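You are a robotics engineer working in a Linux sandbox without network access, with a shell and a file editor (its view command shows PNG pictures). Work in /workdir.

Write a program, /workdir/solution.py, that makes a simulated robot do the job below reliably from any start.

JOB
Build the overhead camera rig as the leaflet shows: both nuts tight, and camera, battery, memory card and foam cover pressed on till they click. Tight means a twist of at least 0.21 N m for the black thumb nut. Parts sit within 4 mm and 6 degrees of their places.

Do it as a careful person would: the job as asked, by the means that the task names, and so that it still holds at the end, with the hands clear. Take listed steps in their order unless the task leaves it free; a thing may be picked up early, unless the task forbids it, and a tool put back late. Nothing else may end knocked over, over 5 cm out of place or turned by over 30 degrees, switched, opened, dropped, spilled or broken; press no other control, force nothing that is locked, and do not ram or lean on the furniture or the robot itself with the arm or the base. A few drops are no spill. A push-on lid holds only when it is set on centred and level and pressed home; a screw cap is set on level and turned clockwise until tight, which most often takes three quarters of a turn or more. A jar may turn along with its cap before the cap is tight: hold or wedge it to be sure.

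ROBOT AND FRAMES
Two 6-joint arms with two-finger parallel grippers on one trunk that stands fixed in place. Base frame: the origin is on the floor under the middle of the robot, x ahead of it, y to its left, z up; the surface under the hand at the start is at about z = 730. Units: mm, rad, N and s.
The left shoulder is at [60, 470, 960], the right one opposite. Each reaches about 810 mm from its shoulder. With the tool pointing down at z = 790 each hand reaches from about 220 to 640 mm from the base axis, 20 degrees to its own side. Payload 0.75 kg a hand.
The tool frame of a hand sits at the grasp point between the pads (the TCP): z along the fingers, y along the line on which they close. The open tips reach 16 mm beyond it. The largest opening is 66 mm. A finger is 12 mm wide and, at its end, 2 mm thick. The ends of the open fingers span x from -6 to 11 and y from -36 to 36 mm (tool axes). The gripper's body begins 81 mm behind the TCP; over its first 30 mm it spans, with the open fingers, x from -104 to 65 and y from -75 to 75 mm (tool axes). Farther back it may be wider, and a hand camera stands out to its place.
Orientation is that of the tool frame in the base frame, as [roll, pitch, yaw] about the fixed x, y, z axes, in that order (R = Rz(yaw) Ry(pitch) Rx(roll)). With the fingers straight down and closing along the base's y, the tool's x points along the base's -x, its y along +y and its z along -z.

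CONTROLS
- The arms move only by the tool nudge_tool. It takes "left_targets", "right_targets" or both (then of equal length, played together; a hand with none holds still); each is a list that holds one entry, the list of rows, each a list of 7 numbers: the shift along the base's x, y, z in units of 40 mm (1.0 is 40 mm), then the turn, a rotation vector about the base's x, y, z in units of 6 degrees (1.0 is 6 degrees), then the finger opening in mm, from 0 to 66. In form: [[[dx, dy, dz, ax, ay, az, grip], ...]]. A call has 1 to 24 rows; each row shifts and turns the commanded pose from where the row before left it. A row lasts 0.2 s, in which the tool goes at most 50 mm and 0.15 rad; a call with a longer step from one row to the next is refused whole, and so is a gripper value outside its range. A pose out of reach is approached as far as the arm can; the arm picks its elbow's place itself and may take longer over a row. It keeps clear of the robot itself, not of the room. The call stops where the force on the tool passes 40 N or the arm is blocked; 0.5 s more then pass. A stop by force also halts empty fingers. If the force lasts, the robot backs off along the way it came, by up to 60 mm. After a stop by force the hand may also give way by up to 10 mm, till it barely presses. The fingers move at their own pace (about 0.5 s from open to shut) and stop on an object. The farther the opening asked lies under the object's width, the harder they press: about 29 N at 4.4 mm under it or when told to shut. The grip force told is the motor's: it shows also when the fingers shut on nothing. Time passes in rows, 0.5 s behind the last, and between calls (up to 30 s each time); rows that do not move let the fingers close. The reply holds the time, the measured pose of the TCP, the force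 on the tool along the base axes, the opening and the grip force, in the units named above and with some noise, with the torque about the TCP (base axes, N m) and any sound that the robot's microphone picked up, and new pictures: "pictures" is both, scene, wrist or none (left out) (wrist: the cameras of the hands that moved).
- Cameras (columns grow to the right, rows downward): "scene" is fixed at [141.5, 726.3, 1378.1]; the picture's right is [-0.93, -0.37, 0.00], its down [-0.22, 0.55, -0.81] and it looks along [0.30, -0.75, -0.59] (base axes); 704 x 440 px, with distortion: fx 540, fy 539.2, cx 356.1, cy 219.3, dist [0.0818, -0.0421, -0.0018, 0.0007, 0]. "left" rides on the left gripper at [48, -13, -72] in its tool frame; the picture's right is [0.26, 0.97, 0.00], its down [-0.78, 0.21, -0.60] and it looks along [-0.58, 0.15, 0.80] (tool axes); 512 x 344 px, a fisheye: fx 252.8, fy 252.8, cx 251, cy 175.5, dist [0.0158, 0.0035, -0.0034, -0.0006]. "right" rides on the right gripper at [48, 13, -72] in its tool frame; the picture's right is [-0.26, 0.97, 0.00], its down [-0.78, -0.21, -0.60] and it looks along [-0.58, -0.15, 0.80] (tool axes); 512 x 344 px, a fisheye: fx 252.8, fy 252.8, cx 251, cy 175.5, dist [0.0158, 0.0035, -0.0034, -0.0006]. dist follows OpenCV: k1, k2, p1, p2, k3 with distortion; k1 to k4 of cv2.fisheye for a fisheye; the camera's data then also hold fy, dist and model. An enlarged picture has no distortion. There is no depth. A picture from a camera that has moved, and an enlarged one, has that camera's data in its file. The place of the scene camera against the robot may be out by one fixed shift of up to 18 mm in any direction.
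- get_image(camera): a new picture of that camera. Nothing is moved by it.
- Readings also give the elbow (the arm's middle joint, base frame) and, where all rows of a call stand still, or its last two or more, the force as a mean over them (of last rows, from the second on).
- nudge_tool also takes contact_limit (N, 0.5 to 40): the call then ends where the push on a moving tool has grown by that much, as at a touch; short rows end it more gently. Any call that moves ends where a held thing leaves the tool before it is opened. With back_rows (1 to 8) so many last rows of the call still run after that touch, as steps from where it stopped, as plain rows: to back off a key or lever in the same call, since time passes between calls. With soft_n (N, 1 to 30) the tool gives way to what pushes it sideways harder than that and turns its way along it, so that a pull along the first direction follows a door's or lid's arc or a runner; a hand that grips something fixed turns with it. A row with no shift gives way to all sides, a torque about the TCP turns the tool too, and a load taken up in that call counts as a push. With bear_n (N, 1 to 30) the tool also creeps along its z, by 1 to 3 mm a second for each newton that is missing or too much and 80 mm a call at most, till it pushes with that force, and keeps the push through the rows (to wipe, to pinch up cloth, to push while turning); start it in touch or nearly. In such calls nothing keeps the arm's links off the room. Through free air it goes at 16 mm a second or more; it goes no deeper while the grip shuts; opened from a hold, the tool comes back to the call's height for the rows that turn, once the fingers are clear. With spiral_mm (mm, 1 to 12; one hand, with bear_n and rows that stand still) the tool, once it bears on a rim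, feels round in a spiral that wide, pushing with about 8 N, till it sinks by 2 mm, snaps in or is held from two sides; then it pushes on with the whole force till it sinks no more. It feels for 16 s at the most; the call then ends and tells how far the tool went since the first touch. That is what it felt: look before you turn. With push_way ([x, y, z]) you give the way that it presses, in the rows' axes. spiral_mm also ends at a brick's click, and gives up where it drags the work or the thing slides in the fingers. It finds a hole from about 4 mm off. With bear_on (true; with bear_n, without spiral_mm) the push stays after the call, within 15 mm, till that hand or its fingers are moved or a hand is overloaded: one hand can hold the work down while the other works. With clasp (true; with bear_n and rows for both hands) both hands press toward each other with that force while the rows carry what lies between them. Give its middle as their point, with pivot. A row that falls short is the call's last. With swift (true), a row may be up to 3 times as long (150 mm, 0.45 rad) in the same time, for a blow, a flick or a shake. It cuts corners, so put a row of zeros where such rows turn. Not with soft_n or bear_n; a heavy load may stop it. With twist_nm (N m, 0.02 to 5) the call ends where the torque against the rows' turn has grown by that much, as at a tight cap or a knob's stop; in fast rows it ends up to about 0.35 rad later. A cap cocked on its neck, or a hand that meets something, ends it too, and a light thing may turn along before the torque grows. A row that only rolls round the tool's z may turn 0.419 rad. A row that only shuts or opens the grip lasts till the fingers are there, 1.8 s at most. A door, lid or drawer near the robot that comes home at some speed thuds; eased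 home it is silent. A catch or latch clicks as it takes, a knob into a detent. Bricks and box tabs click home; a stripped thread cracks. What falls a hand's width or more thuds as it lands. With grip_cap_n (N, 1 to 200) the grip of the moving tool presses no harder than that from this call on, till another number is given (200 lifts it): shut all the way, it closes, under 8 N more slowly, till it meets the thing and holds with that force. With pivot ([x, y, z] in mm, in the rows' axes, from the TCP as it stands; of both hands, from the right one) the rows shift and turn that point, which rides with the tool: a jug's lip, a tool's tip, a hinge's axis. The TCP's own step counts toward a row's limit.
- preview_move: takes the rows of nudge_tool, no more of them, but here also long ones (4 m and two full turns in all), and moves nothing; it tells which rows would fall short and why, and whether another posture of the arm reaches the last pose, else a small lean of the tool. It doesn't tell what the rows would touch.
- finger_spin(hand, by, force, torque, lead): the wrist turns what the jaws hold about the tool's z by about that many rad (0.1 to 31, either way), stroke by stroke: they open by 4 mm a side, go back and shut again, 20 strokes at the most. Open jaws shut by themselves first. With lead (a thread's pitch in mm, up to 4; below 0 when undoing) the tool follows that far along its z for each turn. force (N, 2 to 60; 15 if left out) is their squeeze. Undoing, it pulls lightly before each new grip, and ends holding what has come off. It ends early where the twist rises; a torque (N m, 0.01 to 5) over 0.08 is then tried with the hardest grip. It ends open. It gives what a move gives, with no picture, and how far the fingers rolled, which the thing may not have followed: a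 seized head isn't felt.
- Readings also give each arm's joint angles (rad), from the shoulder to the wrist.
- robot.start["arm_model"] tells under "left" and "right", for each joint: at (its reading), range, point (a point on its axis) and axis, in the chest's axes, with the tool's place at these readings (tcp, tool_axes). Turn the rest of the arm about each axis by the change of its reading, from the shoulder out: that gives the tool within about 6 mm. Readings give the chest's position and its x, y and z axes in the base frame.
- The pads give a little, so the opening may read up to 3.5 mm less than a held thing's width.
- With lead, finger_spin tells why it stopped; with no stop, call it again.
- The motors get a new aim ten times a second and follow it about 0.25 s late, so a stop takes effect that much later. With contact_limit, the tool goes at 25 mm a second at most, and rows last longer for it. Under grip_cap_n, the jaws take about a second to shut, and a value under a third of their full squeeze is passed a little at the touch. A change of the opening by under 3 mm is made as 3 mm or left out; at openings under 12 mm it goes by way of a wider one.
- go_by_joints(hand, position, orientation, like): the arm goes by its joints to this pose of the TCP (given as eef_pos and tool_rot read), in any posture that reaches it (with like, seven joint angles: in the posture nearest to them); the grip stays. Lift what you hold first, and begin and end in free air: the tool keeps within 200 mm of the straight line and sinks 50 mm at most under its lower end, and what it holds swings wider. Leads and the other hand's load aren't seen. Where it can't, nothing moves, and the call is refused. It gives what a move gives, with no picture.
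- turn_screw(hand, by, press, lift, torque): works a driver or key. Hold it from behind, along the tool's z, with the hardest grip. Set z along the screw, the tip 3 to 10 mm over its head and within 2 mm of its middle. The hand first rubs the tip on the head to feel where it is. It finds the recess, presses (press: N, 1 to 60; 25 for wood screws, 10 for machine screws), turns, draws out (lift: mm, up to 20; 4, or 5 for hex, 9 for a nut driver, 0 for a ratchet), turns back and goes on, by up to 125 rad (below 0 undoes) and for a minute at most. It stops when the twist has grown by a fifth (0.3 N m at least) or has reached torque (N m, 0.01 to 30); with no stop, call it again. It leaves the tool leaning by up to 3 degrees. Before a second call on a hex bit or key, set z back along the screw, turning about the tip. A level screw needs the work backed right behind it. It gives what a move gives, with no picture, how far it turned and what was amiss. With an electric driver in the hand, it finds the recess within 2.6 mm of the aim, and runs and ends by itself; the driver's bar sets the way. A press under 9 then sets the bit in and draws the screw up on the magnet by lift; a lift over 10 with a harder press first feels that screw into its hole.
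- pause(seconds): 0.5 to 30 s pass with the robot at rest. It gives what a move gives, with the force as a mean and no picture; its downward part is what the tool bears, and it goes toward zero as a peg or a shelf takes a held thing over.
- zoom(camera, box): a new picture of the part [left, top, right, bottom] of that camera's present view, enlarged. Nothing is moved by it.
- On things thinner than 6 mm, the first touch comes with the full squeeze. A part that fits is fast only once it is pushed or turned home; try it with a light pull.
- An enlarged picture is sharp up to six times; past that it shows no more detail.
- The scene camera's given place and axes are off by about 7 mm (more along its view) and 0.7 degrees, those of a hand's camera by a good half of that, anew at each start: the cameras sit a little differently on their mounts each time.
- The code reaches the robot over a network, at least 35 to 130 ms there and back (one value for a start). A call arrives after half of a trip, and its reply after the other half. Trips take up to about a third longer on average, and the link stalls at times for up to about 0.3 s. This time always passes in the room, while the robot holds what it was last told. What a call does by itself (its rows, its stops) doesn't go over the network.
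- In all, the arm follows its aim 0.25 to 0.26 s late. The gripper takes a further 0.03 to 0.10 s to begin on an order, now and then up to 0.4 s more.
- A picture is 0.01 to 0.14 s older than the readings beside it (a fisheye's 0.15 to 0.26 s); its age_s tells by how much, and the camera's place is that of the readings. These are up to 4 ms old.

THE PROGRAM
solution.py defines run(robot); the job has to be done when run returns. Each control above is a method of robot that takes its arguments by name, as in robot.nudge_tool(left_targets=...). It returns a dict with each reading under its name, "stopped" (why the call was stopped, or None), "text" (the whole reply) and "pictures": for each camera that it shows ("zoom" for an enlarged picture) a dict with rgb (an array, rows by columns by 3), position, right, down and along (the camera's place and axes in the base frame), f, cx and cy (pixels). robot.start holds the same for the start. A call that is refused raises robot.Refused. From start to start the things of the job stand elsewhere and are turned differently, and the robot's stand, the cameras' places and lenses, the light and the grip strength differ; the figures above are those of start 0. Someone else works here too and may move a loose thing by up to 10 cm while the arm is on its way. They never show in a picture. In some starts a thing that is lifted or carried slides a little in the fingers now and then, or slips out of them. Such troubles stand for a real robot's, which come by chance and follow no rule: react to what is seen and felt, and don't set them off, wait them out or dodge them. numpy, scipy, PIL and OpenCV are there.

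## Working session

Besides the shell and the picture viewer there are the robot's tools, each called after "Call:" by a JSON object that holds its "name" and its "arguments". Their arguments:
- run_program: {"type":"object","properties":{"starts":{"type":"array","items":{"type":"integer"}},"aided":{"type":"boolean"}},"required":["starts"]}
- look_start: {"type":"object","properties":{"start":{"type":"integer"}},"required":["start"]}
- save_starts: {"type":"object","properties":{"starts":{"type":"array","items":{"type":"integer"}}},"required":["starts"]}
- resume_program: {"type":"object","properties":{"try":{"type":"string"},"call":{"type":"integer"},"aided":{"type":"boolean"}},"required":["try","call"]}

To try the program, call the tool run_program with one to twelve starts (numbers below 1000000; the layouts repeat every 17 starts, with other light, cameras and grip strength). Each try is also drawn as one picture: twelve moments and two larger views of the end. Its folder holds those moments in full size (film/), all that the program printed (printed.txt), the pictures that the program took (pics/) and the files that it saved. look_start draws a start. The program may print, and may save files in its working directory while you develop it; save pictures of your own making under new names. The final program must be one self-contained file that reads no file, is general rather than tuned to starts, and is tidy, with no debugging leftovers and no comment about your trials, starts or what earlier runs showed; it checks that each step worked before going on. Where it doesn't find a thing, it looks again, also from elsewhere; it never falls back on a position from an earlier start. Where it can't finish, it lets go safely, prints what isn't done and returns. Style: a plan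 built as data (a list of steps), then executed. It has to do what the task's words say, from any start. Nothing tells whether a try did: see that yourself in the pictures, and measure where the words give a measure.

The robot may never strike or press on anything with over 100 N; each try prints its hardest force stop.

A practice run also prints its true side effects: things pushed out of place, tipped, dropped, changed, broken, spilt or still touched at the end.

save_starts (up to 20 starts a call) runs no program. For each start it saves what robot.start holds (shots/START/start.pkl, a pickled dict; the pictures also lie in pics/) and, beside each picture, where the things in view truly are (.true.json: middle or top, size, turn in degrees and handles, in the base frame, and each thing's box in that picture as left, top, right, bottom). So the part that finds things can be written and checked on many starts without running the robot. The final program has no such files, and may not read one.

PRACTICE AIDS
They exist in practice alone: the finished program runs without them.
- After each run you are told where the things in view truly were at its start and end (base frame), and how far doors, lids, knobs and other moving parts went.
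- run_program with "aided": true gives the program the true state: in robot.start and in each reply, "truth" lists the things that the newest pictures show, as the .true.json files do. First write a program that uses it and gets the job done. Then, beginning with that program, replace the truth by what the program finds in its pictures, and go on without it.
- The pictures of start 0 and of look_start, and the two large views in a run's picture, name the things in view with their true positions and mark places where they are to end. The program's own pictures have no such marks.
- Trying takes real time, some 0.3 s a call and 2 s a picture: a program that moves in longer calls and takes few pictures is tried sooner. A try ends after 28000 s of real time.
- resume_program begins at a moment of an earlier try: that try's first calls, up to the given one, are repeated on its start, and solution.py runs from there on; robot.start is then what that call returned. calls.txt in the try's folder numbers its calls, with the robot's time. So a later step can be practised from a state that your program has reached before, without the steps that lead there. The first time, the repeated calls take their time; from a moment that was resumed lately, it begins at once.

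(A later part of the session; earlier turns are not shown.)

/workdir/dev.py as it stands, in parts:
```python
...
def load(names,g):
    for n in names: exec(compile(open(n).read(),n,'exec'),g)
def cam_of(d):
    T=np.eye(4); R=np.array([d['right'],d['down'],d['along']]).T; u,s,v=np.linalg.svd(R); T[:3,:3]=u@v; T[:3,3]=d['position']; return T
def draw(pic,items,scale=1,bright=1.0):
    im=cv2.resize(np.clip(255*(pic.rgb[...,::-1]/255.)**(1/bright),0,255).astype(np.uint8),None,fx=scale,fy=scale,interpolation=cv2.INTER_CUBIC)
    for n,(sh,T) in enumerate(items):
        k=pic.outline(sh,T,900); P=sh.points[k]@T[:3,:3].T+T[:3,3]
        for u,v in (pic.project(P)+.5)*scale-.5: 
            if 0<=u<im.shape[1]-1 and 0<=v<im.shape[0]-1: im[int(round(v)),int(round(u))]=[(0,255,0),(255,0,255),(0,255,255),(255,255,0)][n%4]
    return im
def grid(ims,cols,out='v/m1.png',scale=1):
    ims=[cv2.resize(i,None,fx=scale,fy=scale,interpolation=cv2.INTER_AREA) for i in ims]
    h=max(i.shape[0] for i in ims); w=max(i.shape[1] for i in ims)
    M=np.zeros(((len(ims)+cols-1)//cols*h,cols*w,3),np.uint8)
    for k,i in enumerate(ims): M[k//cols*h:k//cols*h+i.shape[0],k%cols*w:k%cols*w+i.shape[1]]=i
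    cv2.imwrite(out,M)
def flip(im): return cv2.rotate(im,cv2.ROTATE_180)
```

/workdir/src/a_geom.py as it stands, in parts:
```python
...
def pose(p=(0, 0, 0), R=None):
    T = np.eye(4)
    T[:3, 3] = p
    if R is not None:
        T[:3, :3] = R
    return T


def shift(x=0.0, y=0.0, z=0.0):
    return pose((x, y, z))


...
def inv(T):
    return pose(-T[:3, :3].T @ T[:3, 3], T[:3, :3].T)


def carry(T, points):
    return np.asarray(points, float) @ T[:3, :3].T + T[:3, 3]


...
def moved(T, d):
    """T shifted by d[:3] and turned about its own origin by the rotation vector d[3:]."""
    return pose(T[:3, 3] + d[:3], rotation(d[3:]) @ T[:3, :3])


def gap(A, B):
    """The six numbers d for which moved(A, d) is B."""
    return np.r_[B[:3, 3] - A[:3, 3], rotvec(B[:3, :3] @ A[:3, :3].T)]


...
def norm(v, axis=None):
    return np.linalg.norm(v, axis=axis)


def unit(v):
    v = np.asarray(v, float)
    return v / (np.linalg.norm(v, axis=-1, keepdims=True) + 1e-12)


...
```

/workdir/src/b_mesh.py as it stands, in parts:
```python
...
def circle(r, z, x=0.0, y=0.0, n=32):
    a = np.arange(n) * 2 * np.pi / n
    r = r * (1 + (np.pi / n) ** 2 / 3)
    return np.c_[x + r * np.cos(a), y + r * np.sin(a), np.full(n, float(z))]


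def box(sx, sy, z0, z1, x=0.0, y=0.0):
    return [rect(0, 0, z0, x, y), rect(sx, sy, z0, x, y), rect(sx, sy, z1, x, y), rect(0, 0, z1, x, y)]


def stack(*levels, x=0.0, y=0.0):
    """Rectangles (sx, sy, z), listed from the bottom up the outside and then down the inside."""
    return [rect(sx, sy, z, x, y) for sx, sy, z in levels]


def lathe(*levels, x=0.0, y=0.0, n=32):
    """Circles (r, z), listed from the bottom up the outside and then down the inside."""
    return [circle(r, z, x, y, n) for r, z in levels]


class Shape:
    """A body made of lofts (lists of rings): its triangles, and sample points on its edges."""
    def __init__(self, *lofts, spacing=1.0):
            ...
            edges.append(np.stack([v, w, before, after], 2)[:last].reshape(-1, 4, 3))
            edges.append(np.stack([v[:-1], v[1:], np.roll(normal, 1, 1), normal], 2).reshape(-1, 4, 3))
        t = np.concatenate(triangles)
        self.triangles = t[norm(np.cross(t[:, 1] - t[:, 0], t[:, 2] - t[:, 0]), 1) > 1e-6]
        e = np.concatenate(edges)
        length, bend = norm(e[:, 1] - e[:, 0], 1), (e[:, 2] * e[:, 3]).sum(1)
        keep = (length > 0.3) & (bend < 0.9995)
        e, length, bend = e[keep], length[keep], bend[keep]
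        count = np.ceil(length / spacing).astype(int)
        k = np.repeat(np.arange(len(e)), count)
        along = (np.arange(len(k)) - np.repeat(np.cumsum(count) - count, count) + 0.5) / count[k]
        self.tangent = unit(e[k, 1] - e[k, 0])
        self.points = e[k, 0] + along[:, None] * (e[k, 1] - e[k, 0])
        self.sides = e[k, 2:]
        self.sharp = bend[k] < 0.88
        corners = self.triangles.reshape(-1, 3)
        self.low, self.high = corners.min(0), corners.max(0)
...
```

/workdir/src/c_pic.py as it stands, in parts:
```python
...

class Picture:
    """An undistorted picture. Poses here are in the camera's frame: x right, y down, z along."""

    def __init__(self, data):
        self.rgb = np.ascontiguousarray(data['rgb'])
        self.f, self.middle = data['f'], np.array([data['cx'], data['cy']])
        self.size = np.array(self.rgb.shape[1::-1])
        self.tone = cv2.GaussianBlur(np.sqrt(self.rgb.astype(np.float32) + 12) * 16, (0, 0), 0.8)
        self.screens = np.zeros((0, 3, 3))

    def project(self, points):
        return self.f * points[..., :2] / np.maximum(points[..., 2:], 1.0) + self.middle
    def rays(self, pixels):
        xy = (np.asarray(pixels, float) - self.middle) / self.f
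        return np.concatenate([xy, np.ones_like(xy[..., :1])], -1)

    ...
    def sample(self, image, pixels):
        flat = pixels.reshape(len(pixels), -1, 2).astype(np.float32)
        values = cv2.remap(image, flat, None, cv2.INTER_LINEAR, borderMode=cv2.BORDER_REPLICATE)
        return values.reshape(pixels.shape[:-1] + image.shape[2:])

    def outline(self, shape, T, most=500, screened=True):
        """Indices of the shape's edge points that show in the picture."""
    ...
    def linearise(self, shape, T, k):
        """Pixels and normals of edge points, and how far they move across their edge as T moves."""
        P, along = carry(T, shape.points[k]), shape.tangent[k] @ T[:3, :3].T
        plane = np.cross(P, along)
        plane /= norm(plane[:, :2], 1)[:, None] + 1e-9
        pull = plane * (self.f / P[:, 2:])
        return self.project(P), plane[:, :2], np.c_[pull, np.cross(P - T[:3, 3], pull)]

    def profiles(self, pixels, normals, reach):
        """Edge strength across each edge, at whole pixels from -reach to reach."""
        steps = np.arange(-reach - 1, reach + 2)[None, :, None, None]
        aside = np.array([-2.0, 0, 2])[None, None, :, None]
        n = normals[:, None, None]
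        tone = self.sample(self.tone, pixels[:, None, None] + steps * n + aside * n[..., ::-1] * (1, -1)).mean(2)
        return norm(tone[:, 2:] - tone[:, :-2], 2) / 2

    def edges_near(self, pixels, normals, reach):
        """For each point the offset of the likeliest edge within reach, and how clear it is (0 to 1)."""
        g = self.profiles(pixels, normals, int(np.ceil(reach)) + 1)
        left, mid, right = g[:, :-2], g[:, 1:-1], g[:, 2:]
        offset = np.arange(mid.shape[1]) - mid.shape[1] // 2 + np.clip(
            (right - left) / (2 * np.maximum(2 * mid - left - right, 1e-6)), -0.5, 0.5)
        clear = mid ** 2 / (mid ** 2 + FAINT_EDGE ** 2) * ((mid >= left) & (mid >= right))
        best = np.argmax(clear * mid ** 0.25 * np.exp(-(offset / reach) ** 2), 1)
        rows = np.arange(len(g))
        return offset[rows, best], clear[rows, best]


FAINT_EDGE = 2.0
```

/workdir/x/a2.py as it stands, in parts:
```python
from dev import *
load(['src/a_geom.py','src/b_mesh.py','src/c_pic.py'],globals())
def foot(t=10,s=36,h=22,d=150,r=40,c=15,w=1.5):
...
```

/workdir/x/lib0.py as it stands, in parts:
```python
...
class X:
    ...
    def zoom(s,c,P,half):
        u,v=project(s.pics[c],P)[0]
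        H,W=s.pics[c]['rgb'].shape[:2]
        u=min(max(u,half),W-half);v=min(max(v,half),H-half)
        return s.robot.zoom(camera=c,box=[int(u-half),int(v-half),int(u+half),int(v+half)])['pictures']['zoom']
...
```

Call:
{"name": "run_program", "arguments": {"starts": [8], "aided": true}}

```text
start 8: the program crashed; ended at 12 s after 12 calls; force stops 0; side effects: none; picture: runs/011_start8/film.png
truly, at the start (base frame, mm): rig foot middle [568.0, -20.0, 769.0], turned -90.0 degrees; rig post middle [638.0, 310.0, 854.0], turned -90.0 degrees; spacer sleeve middle [412.0, 212.0, 760.0], turned 26.0 degrees; light panel middle [542.0, 225.0, 767.0], turned 180.0 degrees; diffuser middle [413.0, 331.0, 778.0], turned -90.0 degrees; rig post middle [638.0, 230.0, 854.0], turned -90.0 degrees; spacer sleeve middle [343.0, 27.0, 760.0], turned 100.0 degrees; light panel middle [542.0, 315.0, 767.0], turned 180.0 degrees; diffuser middle [413.0, 281.0, 778.0], turned -90.0 degrees; camera bridge middle [418.0, -20.0, 769.0], turned -90.0 degrees; camera lens middle [532.0, -255.0, 773.0], turned -90.0 degrees; microphone middle [638.0, -260.0, 784.0], turned -90.0 degrees; black thumb nut middle [502.0, -427.0, 738.0], turned 18.0 degrees; black thumb nut middle [385.0, -284.0, 750.0], turned -139.0 degrees; film camera middle [523.0, -355.0, 763.0], turned 0.0 degrees; camera battery middle [638.0, -360.0, 771.0], turned -90.0 degrees
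truly, at the end (base frame, mm): rig foot middle [568.0, -20.0, 769.0], turned -90.0 degrees; rig post middle [638.0, 310.0, 854.0], turned -90.0 degrees; spacer sleeve middle [412.0, 212.0, 760.0], turned 26.0 degrees; light panel middle [542.0, 225.0, 767.0], turned 180.0 degrees; diffuser middle [413.0, 331.0, 778.0], turned -90.0 degrees; rig post middle [638.0, 230.0, 854.0], turned -90.0 degrees; spacer sleeve middle [343.0, 27.0, 760.0], turned 100.0 degrees; light panel middle [542.0, 315.0, 767.0], turned 180.0 degrees; diffuser middle [413.0, 281.0, 778.0], turned -90.0 degrees; camera bridge middle [418.0, -20.0, 769.0], turned -90.0 degrees; camera lens middle [532.0, -255.0, 773.0], turned -90.0 degrees; microphone middle [638.0, -260.0, 784.0], turned -90.0 degrees; black thumb nut middle [502.0, -427.0, 738.0], turned 18.0 degrees; black thumb nut middle [385.0, -284.0, 750.0], turned -139.0 degrees; film camera middle [523.0, -355.0, 763.0], turned 0.0 degrees; camera battery middle [638.0, -360.0, 771.0], turned -90.0 degrees
[-0.93517067  1.0440191   0.40840824  0.37449802  2.18087844 -0.87244382]
[-0.93517067  1.0440191   0.40840824  0.37449802  2.18087844 -2.44324015]
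[-0.93517067  1.0440191   0.40840824  0.37449802  2.18087844  0.69835251]
Traceback (most recent call last):
  File "solution.py", line 89, in run
    cmd('left',P,R,g,3)
    ~~~^^^^^^^^^^^^^^^^
  File "solution.py", line 76, in cmd
    x.rows(h,[list(d/n/40)+list(np.degrees(w)/n/6)+[g]]*n+[[0,0,0,0,0,0,g]]*hold); C[h]=(p,R)
    ~~~~~~^^^^^^^^^^^^^^^^^^^^^^^^^^^^^^^^^^^^^^^^^^^^^^^^^^^^^^^^^^^^^^^^^^^^^^^
  File "solution.py", line 29, in rows
    s.r=s.robot.nudge_tool(**{h+'_targets':[[list(map(float,r)) for r in rows]]},**k); s.pics.update(s.r['pictures']); return s.r
        ~~~~~~~~~~~~~~~~~~^^^^^^^^^^^^^^^^^^^^^^^^^^^^^^^^^^^^^^^^^^^^^^^^^^^^^^^^^^^
Refused: the rows must be a list of 1 to 24 entries
```

```bash
cd /workdir; cat > x/a3.py <<'E'
from dev import *
load(['src/a_geom.py'],globals())
L=pickle.load(open(sorted(glob.glob('runs/*/log.pkl'))[-1],'rb'))
def br(i): return (255*(i[...,::-1]/255.)**0.7).astype(np.uint8)
ims=[]
for n,e in enumerate(L):
    # rectify on the tool plane that faces the camera; grid every 20 mm
    r=e['r']; T=pose(r['left_eef_pos'],Rotation.from_euler('xyz',r['left_tool_rot']).as_matrix()); C=inv(cam_of(e['pic']))@T
    ax=0 if abs(C[2,0])<abs(C[2,1]) else 1
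    k=2.5 if n%3<2 else 1.4
    u,v=np.meshgrid((np.arange(560)-280)/k,(np.arange(480)-480)/k+35)
    P=np.zeros(u.shape+(3,)); P[...,ax]=u; P[...,2]=v; P=carry(C,P); d=e['pic']
    m=(d['f']*P[...,:2]/P[...,2:]+[d['cx'],d['cy']]).astype(np.float32)
    im=cv2.remap(br(d['rgb']),m,None,cv2.INTER_CUBIC)
    for a in range(-200,201,20):
        for b in range(-300,30,20): cv2.circle(im,(int(280+a*k),int(480+(b-35)*k)),2 if (a,b)==(0,0) else 1,(0,0,255) if a%100 and b%100 else (0,255,0),-1)
    cv2.putText(im,'xy'[ax]+' to the right',(5,15),0,.5,(255,0,0)); ims.append(im)
grid(ims[:6],3,'v/m1.png')
E
./py x/a3.py
```

```text
(no output)
```

View /workdir/v/m1.png

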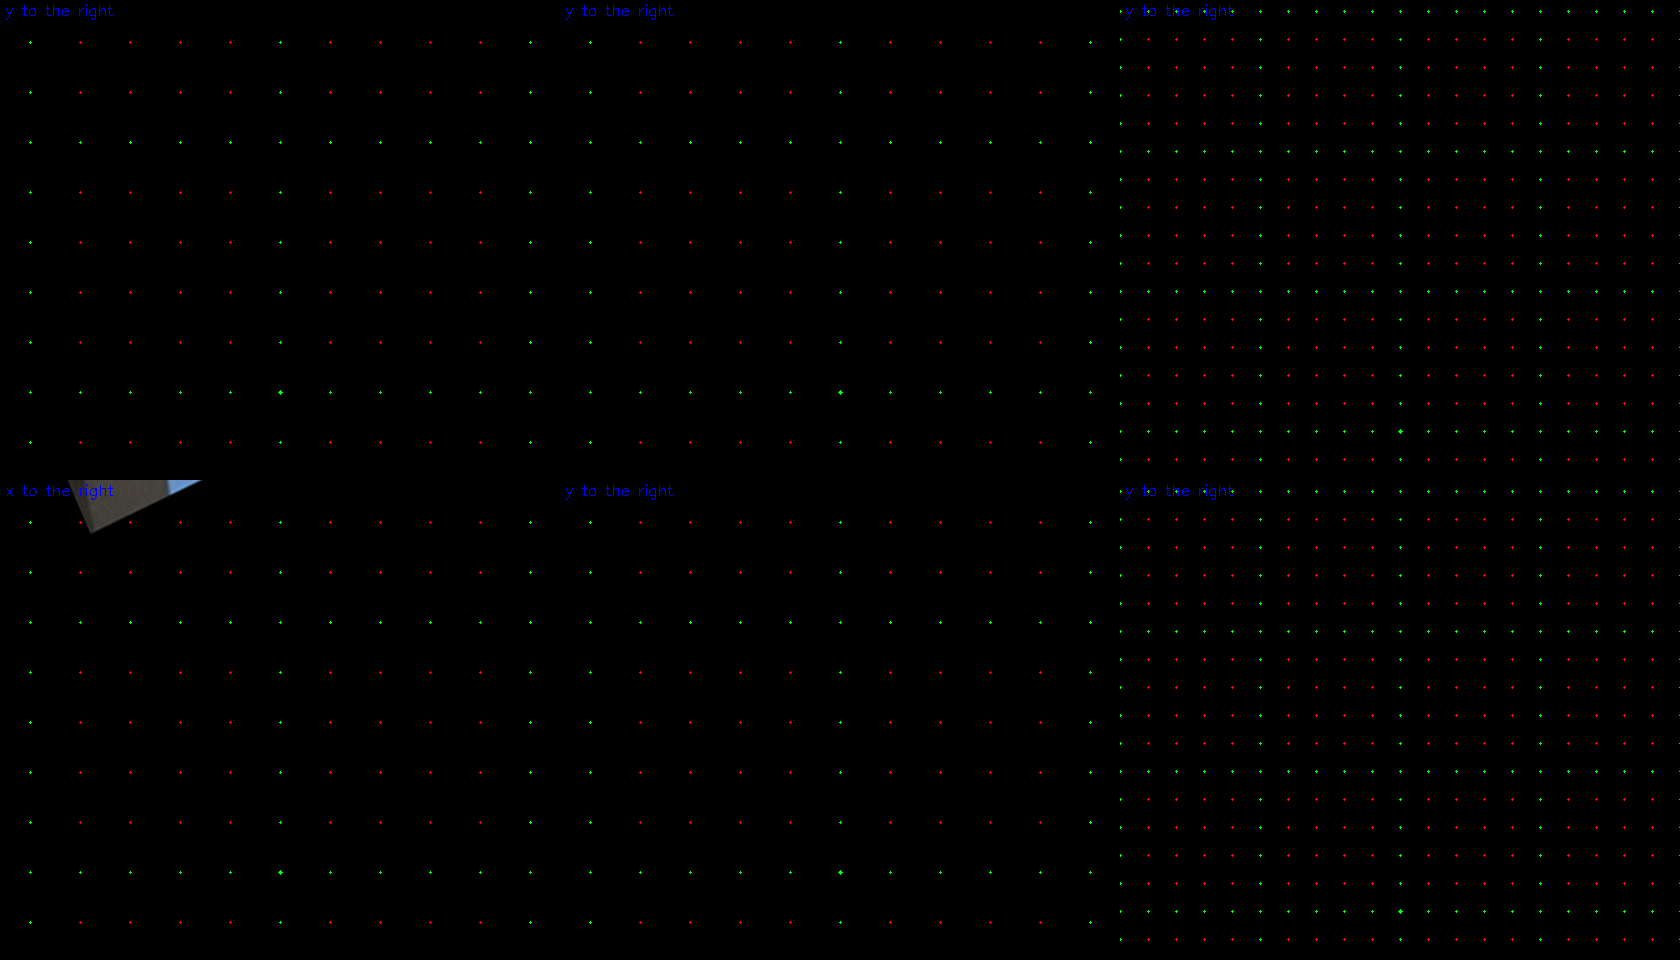

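```bash
cd /workdir; cat > x/a3.py <<'E'
from dev import *
load(['src/a_geom.py'],globals())
fs=sorted(glob.glob('runs/011_start8/pics/*zoom.png'))
def br(i): return (255*(i/255.)**0.7).astype(np.uint8)
ims=[]
for n,f in enumerate(fs):
    d=json.load(open(f[:-3]+'json')); rgb=cv2.imread(f)
    P=np.array([400,110,930.]); v=unit(P-d['position']); z=np.array([0,0,-1.]); z=unit(z-v*(v@z)); xx=np.cross(z,v) if np.cross(z,v)[0]<0.5 else -np.cross(z,v)
    if n>=3: xx=v
    T=pose(P-[0,0,6],np.c_[xx,np.cross(z,xx),z]); C=inv(cam_of(d))@T
    ax=0 if abs(C[2,0])<abs(C[2,1]) else 1
    k=2.5 if n%3<2 else 1.4
    u,v=np.meshgrid((np.arange(560)-280)/k,(np.arange(480)-480)/k+35)
    P=np.zeros(u.shape+(3,)); P[...,ax]=u; P[...,2]=v; P=carry(C,P)
    m=(d['f']*P[...,:2]/P[...,2:]+[d['cx'],d['cy']]).astype(np.float32)
    im=cv2.remap(br(rgb),m,None,cv2.INTER_CUBIC)
    for a in range(-200,201,20):
        for b in range(-300,30,20): cv2.circle(im,(int(280+a*k),int(480+(b-35)*k)),2 if (a,b)==(0,0) else 1,(0,0,255) if a%100 and b%100 else (0,255,0),-1)
    cv2.putText(im,'xy'[ax]+' to the right',(5,15),0,.5,(255,0,0)); ims.append(im)
grid(ims[:6],3,'v/m1.png')
E
./py x/a3.py
```

```text
(no output)
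```

View /workdir/v/m1.png

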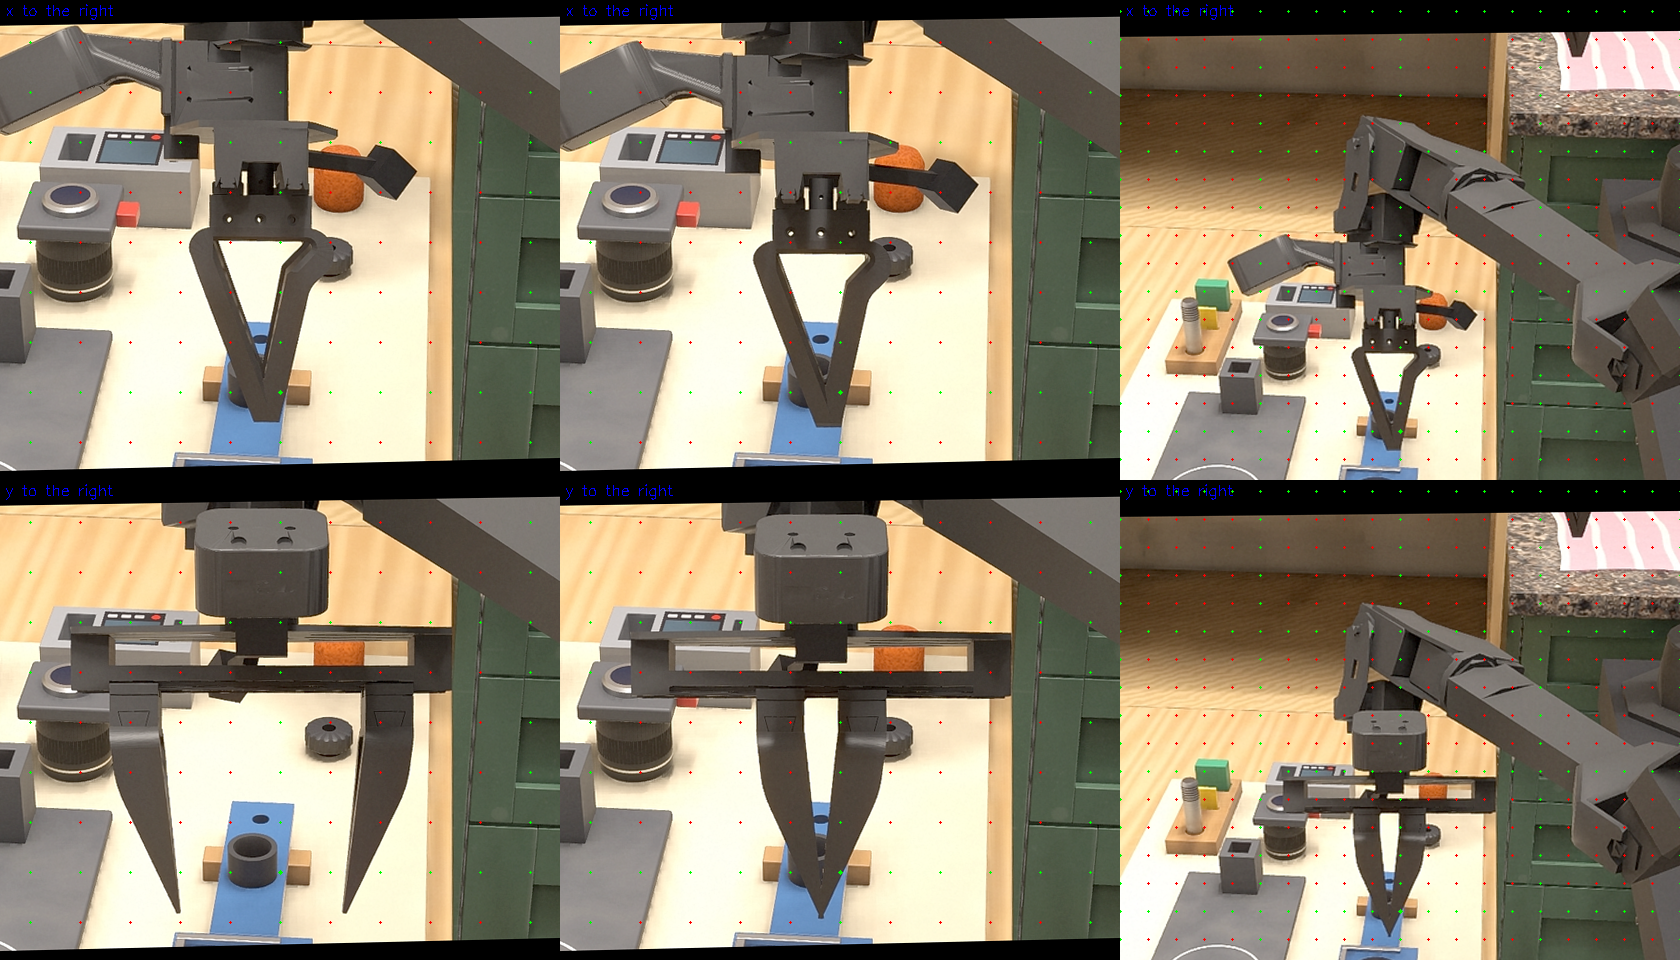

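View /workdir/v/m2.png

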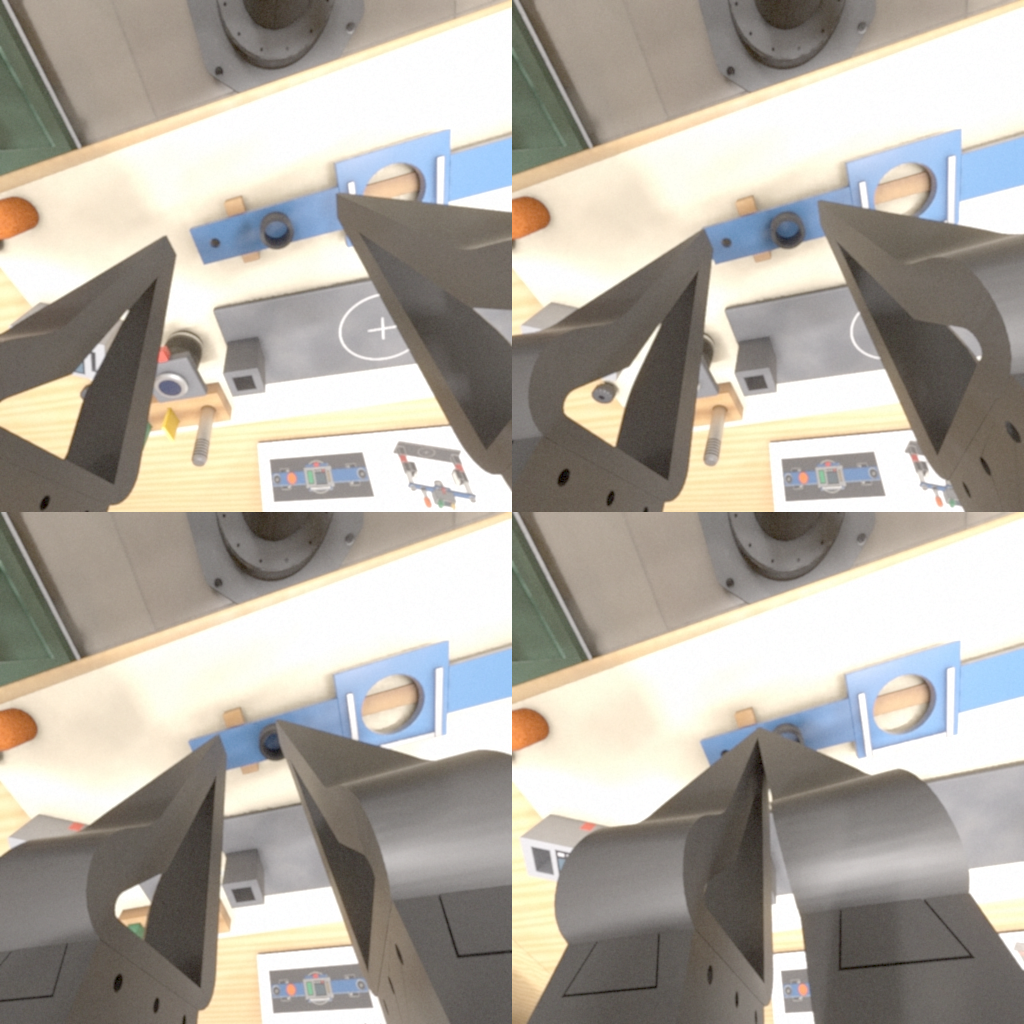

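```bash
cd /workdir
python3 - <<'E'
s=open('src/c_pic.py').read()
s=s.replace("\n\nFAINT_EDGE = 2.0\n","")
s=s.replace("class Picture:","""FAINT_EDGE = 2.0
DIRECTIONS = 8
NOISE = np.random.default_rng(0).standard_normal((1200, 6))


class Picture:""")
s=s.replace("        self.screens = np.zeros((0, 3, 3))\n","        self.screens = np.zeros((0, 3, 3))\n        self.maps = None\n")
s+='''
    def edge_maps(self):
        """At half size, for each direction: how near each pixel is to an edge of that direction."""
        if self.maps is None:
            small = cv2.resize(self.tone, None, fx=0.5, fy=0.5, interpolation=cv2.INTER_AREA)
            gx, gy = (cv2.Sobel(small, -1, *order, scale=1 / 8) for order in ((1, 0), (0, 1)))
            xx, xy, yy = (cv2.transform(p, np.ones((1, 3))) for p in (gx * gx, gx * gy, gy * gy))
            total = xx + yy
            self.maps = []
            for a in np.arange(DIRECTIONS) * np.pi / DIRECTIONS:
                step = (round(np.sin(a)), round(np.cos(a)))
                ridge = (total >= np.roll(total, step, (0, 1))) & (total >= np.roll(total, (-step[0], -step[1]), (0, 1)))
                match = ((xx - yy) * np.float32(np.cos(2 * a)) + xy * np.float32(2 * np.sin(2 * a))) / (total + 2 * FAINT_EDGE ** 2)
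                self.maps.append(cv2.GaussianBlur(cv2.dilate(np.maximum(match, 0) ** 2 * ridge, None), (0, 0), 0.8))
        return self.maps

    def slide(self, shape, T, reach, count=3):
        """The best few poses, with their scores, that T takes when its outline slides over the picture."""
        k = self.outline(shape, T, 130)
        if len(k) < 12:
            return []
        pixels, normals, _ = self.linearise(shape, T, k)
        way = np.round(np.arctan2(normals[:, 1], normals[:, 0]) / np.pi * DIRECTIONS).astype(int) % DIRECTIONS
        r, maps = int(reach / 2) + 1, self.edge_maps()
        height, width = maps[0].shape
        total = np.zeros((2 * r + 1, 2 * r + 1), np.float32)
        for (u, v), i in zip(np.round(pixels / 2 - 0.25).astype(int), way):
            top, left = max(v - r, 0), max(u - r, 0)
            patch = maps[i][top:min(v + r + 1, height), left:min(u + r + 1, width)]
            total[top - v + r:top - v + r + patch.shape[0], left - u + r:left - u + r + patch.shape[1]] += patch
        far = np.hypot(*np.mgrid[-r:r + 1, -r:r + 1]) / r
        total = total / len(k) - 0.06 * far ** 2
        peaks = np.argwhere(total >= cv2.dilate(total, np.ones((5, 5), np.uint8)))
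        peaks = peaks[np.argsort(-total[peaks[:, 0], peaks[:, 1]])[:count]]
        middle = pixels.mean(0)
        found = []
        for v, u in peaks:
            swing = np.cross(unit(self.rays(middle)), unit(self.rays(middle + 2.0 * (u - r, v - r)[0] * np.array([1, 0])
                                                                   + 2.0 * (v - r) * np.array([0, 1]))))
            anchor = carry(T, shape.points[k]).mean(0)
            found.append((total[v, u], pose(np.cross(swing, anchor)) @ T))
        return found

    def settle(self, shape, T, prior, spread, reach):
        """Improve T by random trials and then by least squares; spread is the covariance of the prior pose."""
        weight = np.linalg.inv(spread)
        k = self.outline(shape, T, 350)
        if len(k) < 12:
            return Fit(T, 0.0, spread, 0)
        if reach > 3:
            pixels, normals, J = self.linearise(shape, T, k[::2])
            g = self.profiles(pixels, normals, int(reach) + 1)
            ridge = (g[:, 1:-1] >= g[:, :-2]) & (g[:, 1:-1] >= g[:, 2:])
            clear = (g ** 2 / (g ** 2 + FAINT_EDGE ** 2))[:, 1:-1] * ridge
            place = np.arange(-int(reach), int(reach) + 1)
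            fine = np.arange(-2 * int(reach) - 6, 2 * int(reach) + 7) / 2
            start, mean = gap(prior, T), np.zeros(6)
            cover = np.linalg.inv(weight + J.T @ J / len(J) / (reach / 3.5) ** 2)
            for blur in (1.8, 1.4, 1.1, 0.9):
                table = (clear[:, None, :] * np.exp(-0.5 * ((fine[:, None] - place) / blur) ** 2)).max(2)
                trials = mean + NOISE @ np.linalg.cholesky(cover).T
                trials[0] = mean
                index = np.clip(np.rint(2 * (trials @ J.T) - 2 * fine[0]), 0, len(fine) - 1).astype(np.intp)
                off = trials + start
                score = table.ravel()[index + np.arange(len(J)) * len(fine)].mean(1) - 0.004 * ((off @ weight) * off).sum(1)
                best = trials[np.argsort(-score)[:40]]
                mean, cover = best[:10].mean(0), 0.25 * cover + np.cov(best.T)
            T = moved(T, mean)
            k = self.outline(shape, T, 450)
            if len(k) < 12:
                return Fit(T, 0.0, spread, 0)
        for near, tight in ((3, 1.5), (2.5, 1.0), (2, 0.7), (2, 0.6), (2, 0.5)):
            pixels, normals, J = self.linearise(shape, T, k)
            offset, clear = self.edges_near(pixels, normals, near)
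            start, d = gap(prior, T), np.zeros(6)
            for _ in range(3):
                w = clear / (1 + ((offset - J @ d) / tight) ** 2) ** 2 * min(1.0, 120 / len(k))
                information = J.T @ (w[:, None] * J) + weight
                d = np.linalg.solve(information, J.T @ (w * offset) - weight @ start)
            T = moved(T, d)
        match = clear * np.exp(-0.5 * ((offset - J @ d) / 0.9) ** 2)
        return Fit(T, match.mean(), np.linalg.inv(information), len(k))

    def fit(self, shape, prior, spread, starts=None):
        """The pose of the shape near prior that fits the picture best."""
        k = self.outline(shape, prior, 60)
        if len(k) < 8:
            return Fit(prior, 0.0, spread, 0)
        J = self.linearise(shape, prior, k)[2]
        reach = float(np.clip(3 * np.sqrt(np.percentile(((J @ spread) * J).sum(1), 80)), 4, 150))
        if starts is None:
            starts = [T for _, T in self.slide(shape, prior, reach)] if reach > 7 else [prior]
        fits = [self.settle(shape, T, prior, spread, min(reach, 10)) for T in starts]
        weight = np.linalg.inv(spread)
        return max(fits, key=lambda fit: fit.score - 0.004 * gap(prior, fit.T) @ weight @ gap(prior, fit.T))


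class Fit:
    """A fitted pose, the share of its outline that lies on edges, its covariance and the points used."""

    def __init__(self, T, score, spread, points):
        self.T, self.score, self.spread, self.points = T, score, spread, points


def spread_of(T, mm, degrees, about=None):
    """Covariance of a pose T that may be off by so much along and about its own axes."""
    R = T[:3, :3]
    A = np.zeros((6, 6))
    A[:3, :3], A[3:, 3:] = R * mm, R * np.radians(degrees)
    if about is not None:
        A[:3, 3:] = np.cross(A[3:, 3:].T, T[:3, 3] - about).T
    return A @ A.T
'''
s=s.replace('''            swing = np.cross(unit(self.rays(middle)), unit(self.rays(middle + 2.0 * (u - r, v - r)[0] * np.array([1, 0])
                                                                   + 2.0 * (v - r) * np.array([0, 1]))))
            anchor = carry(T, shape.points[k]).mean(0)
            found.append((total[v, u], pose(np.cross(swing, anchor)) @ T))
''','''            found.append((total[v, u], shift((u - r) * step, (v - r) * step) @ T))
''').replace("        middle = pixels.mean(0)\n        found = []\n","        step = 2 * carry(T, shape.points[k])[:, 2].mean() / self.f\n        found = []\n")
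open('src/c_pic.py','w').write(s)
s=open('src/b_mesh.py').read()
s=s.replace("count = np.ceil(length / spacing).astype(int)","count = np.ceil(length / spacing - 0.013).astype(int)")
open('src/b_mesh.py','w').write(s)
E
cat >> dev.py <<'E'
def bundle(G,make,P,items,fixed=(),iters=4,spread=(6,2.5),tight=0.6,verbose=True):
    """items: list of [pic,T(camera frame)]; fits poses and params P (dict) of make(**P)."""
    P=dict(P); names=[k for k in P if k not in fixed]
    for it in range(iters):
        S=make(**P); D=[]
        for k in names:
            Q=dict(P); Q[k]+=1e-4; S2=make(**Q)
            D.append((S2.points-S.points)/1e-4 if S2.points.shape==S.points.shape else np.zeros_like(S.points))
        D=np.array(D); H=np.eye(len(names))*1.0; b=np.zeros(len(names)); sc=[]
        for item in items:
            pic,T=item[:2]
            if len(item)==2:
                f=pic.fit(S,T,G['spread_of'](T,spread[0],1)+G['spread_of'](T,0,spread[1],np.zeros(3))); item.append(0)
            else: f=pic.settle(S,T,T,G['spread_of'](T,2,1),4 if it<iters/2 else 0)
            item[1]=T=f.T; item[2]=f.score; sc.append(f.score)
            if f.score<0.25: continue
            k=pic.outline(S,T,900); px,n,J=pic.linearise(S,T,k)
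            near=max(2,6-it); off,cl=pic.edges_near(px,n,near)
            A=np.einsum('nj,mnj->nm',J[:,:3],D[:,k]@T[:3,:3].T)
            w=cl/(1+(off/max(tight,near-2))**2)**2
            Hp=J.T@(w[:,None]*J)+np.diag([.01]*3+[10]*3); B=J.T@(w[:,None]*A); Hi=np.linalg.inv(Hp)
            H+=A.T@(w[:,None]*A)-B.T@Hi@B; b+=A.T@(w*off)-B.T@Hi@(J.T@(w*off))
        d=np.linalg.solve(H,b)
        for k,x in zip(names,d): P[k]=float(P[k]+1.3*x)
    if verbose: print(', '.join(f'{k}={P[k]:.2f}' for k in names),'| scores',np.round(sc,2))
    return P
E
cat > x/a2.py <<'E'
from dev import *
G=globals(); load(['src/a_geom.py','src/b_mesh.py','src/c_pic.py'],G)
def finger(w,s,L):
    r=[np.array([(x1,w/2+yo,z),(x0,w/2+yo,z),(x0,w/2+yi,z),(x1,w/2+yi,z)]) for z,x0,x1,yi,yo in L]
    r=[np.tile(r[0].mean(0),(4,1))]+r+[np.tile(r[-1].mean(0),(4,1))]
    return r if s>0 else [(q*[1,-1,1])[::-1] for q in r]
FL=[(-77,-20,20,7,27),(-61,-22,22,7,27),(-54,-28,27,7,27),(-45,-26,23,6,26),(-37,-23.5,18,5.2,25),(-17,-17,13,3.2,16),(16,-5.5,5.5,0,1.8)]
def tool_of(e): r=e['r']; h=e['h']; return pose(r[h+'_eef_pos'],Rotation.from_euler('xyz',r[h+'_tool_rot']).as_matrix())
def prep(e):
    pic=Picture(e['pic']); C=cam_of(e['pic']); w=e['r'][e['h']+'_gripper_width']
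    big=[(z,x0-2.5,x1+2.5,yi-2.5,yo+2.5) for z,x0,x1,yi,yo in FL]
    pic.screens=carry(inv(C)@tool_of(e),Shape(finger(w,1,big),finger(w,-1,big)).triangles)
    return pic,C
def foot(t=7,s=34,h=22,d=150,r=45,c=15,w=2,H=55,X=124,Y=344,sx=0,rx=0):
    return Shape(box(X,Y,0,t),*[stack((s,s,t),(s,s,H),(h,h,H),(h,h,t),y=y,x=sx) for y in(-d,d)],lathe((r+w/2,t+.01),(r-w/2,t+.01),n=48,x=rx),box(2*c,w,t,t+.01,x=rx),box(w,2*c,t,t+.01,x=rx),spacing=2)
if __name__=='__main__':
    L=[e for e in pickle.load(open('runs/009_start3/log.pkl','rb')) if 'pic' in e]
    items=[]
    for e in L:
        pic,C=prep(e); items.append([pic,inv(C)@shift(518,-70,742)])
    t=time.time()
    P=bundle(G,foot,dict(t=7,s=34,h=22,d=150,r=45,c=15,w=2,H=55,X=124,Y=344,sx=0,rx=0),items,fixed=('Y',),iters=8); print(time.time()-t)
    F=foot(**P)
    grid([flip(draw(i[0],[(F,i[1])])) for i in items[0:32:6]],3)
E
./py x/a2.py
```

```text
t=8.88, s=35.71, h=20.39, d=150.43, r=44.36, c=15.33, w=3.16, H=53.76, X=122.43, sx=0.50, rx=0.60 | scores [0.86 0.83 0.87 0.85 0.8  0.82 0.83 0.9  0.89 0.93 0.81 0.92 0.9  0.88 0.78 0.85 0.88 0.94 0.94 0.97 0.87 0.91 0.95 0.92 0.95 0.92 0.93 0.9  0.92 0.93 0.9  0.93]
4.771449565887451
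```

View /workdir/v/m1.png

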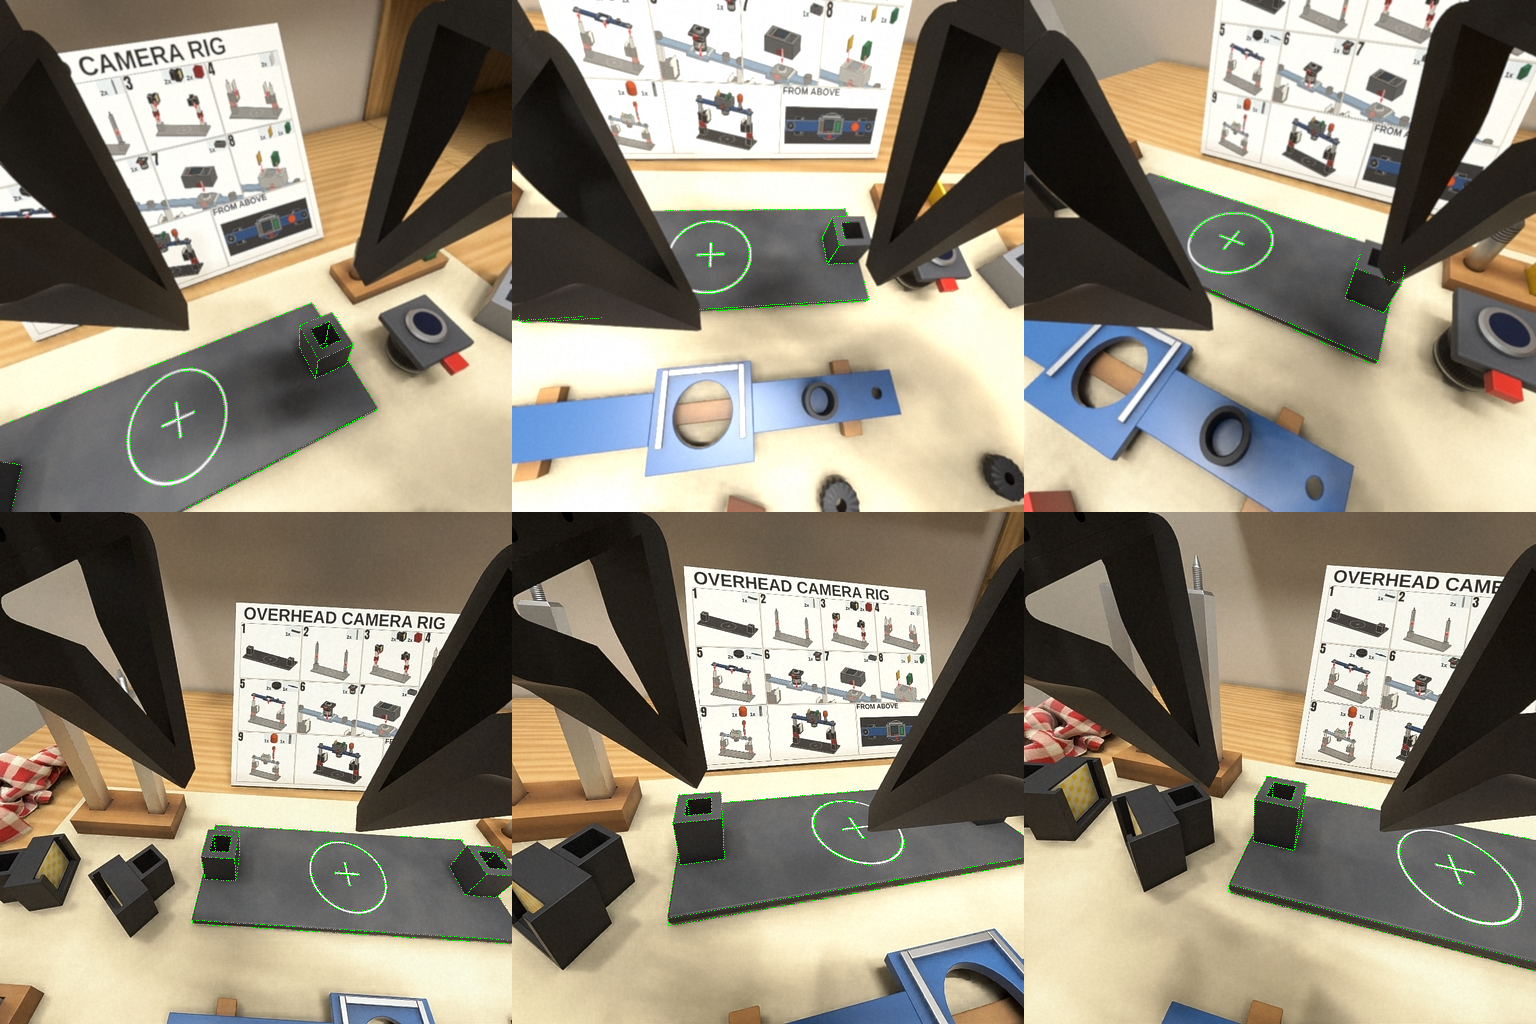

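```bash
cd /workdir; python3 - <<'E'
s=open('src/c_pic.py').read()
s=s.replace("        self.screens = np.zeros((0, 3, 3))\n","        self.light = cv2.GaussianBlur((self.rgb / np.float32(255)) ** GAMMA, (0, 0), 0.7)\n        self.screens = np.zeros((0, 3, 3))\n")
s=s.replace("DIRECTIONS = 8\n","GAMMA = 2.2\nDIRECTIONS = 8\n")
a=s.index("    def profiles(");b=s.index("    def edge_maps")
s=s[:a]+'''    def profiles(self, pixels, normals, reach):
        """Across each edge, at whole pixels from -reach to reach: where an edge lies, and how clear it is."""
        steps = np.arange(-reach - 2, reach + 3)[None, :, None, None]
        aside = np.array([-2.0, 0, 2])[None, None, :, None]
        n = normals[:, None, None]
        light = self.sample(self.light, pixels[:, None, None] + steps * n + aside * n[..., ::-1] * (1, -1)).mean(2)
        tone = np.sqrt(255 * light ** (1 / GAMMA) + 12) * 16
        g = norm(light[:, 2:] - light[:, :-2], 2)
        left, mid, right = g[:, :-2], g[:, 1:-1], g[:, 2:]
        offset = np.arange(-reach, reach + 1) + np.clip(
            (right - left) / (2 * np.maximum(2 * mid - left - right, 1e-9)), -0.5, 0.5)
        step = norm(tone[:, 3:-1] - tone[:, 1:-3], 2) / 2
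        return offset, step * ((mid >= left) & (mid >= right))

    def edges_near(self, pixels, normals, reach):
        """For each point the offset of the likeliest edge within reach, and how clear it is (0 to 1)."""
        offset, step = self.profiles(pixels, normals, int(np.ceil(reach)))
        clear = clearness(step)
        best = np.argmax(clear * step ** 0.25 * np.exp(-(offset / reach) ** 2), 1)
        rows = np.arange(len(step))
        return offset[rows, best], clear[rows, best]

'''+s[b:]
s=s.replace('''            g = self.profiles(pixels, normals, int(reach) + 1)
            ridge = (g[:, 1:-1] >= g[:, :-2]) & (g[:, 1:-1] >= g[:, 2:])
            clear = (g ** 2 / (g ** 2 + FAINT_EDGE ** 2))[:, 1:-1] * ridge
''','''            clear = clearness(self.profiles(pixels, normals, int(reach))[1])
''').replace("class Picture:","def clearness(step):\n    return step ** 2 / (step ** 2 + FAINT_EDGE ** 2)\n\n\nclass Picture:")
open('src/c_pic.py','w').write(s)
E
cat > x/a4.py <<'E'
import x.a2 as A
from x.a2 import *
for s in (3,4,9):
  for gm in (1.0,2.2,3.0):
    A.G['GAMMA']=gm
    L=[e for e in pickle.load(open(f'runs/009_start{s}/log.pkl','rb')) if 'pic' in e]
    items=[]
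    for e in L:
        pic,C=prep(e); items.append([pic,inv(C)@shift(*{3:(518,-70),6:(518,-20)}.get(s,(568,-20)),742)])
    P=bundle(A.G,foot,dict(t=10,s=36,h=21,d=150,r=45,c=15,w=2,H=55,X=124,Y=344,sx=0,rx=0),items,fixed=('d',),iters=7,verbose=False)
    print(s,gm,' '.join(f'{k}={v:.2f}' for k,v in P.items()),np.mean([i[2] for i in items]).round(3))
E
./py x/a4.py
```

```text
3 1.0 t=9.09 s=35.66 h=20.46 d=150.00 r=44.24 c=15.25 w=3.00 H=53.85 X=122.11 Y=343.05 sx=0.46 rx=0.56 0.895
3 2.2 t=9.73 s=35.77 h=20.82 d=150.00 r=44.25 c=15.14 w=2.94 H=54.58 X=122.34 Y=343.22 sx=0.27 rx=0.43 0.888
3 3.0 t=10.08 s=35.84 h=20.99 d=150.00 r=44.26 c=15.07 w=2.89 H=54.99 X=122.56 Y=343.33 sx=0.13 rx=0.35 0.875
4 1.0 t=8.56 s=35.58 h=20.22 d=150.00 r=44.20 c=15.24 w=3.42 H=53.32 X=121.48 Y=342.96 sx=0.86 rx=0.89 0.918
4 2.2 t=9.59 s=35.79 h=20.76 d=150.00 r=44.25 c=15.06 w=3.31 H=54.52 X=121.85 Y=343.33 sx=0.53 rx=0.67 0.911
4 3.0 t=10.24 s=35.90 h=21.01 d=150.00 r=44.27 c=14.96 w=3.23 H=55.29 X=122.09 Y=343.55 sx=0.31 rx=0.55 0.902
9 1.0 t=8.76 s=35.58 h=20.19 d=150.00 r=44.22 c=15.26 w=3.44 H=53.61 X=121.56 Y=343.02 sx=0.71 rx=0.81 0.901
9 2.2 t=9.87 s=35.79 h=20.77 d=150.00 r=44.26 c=15.09 w=3.33 H=54.94 X=121.97 Y=343.46 sx=0.34 rx=0.59 0.898
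9 3.0 t=10.54 s=35.92 h=21.04 d=150.00 r=44.29 c=14.98 w=3.26 H=55.71 X=122.26 Y=343.69 sx=0.12 rx=0.46 0.885
```

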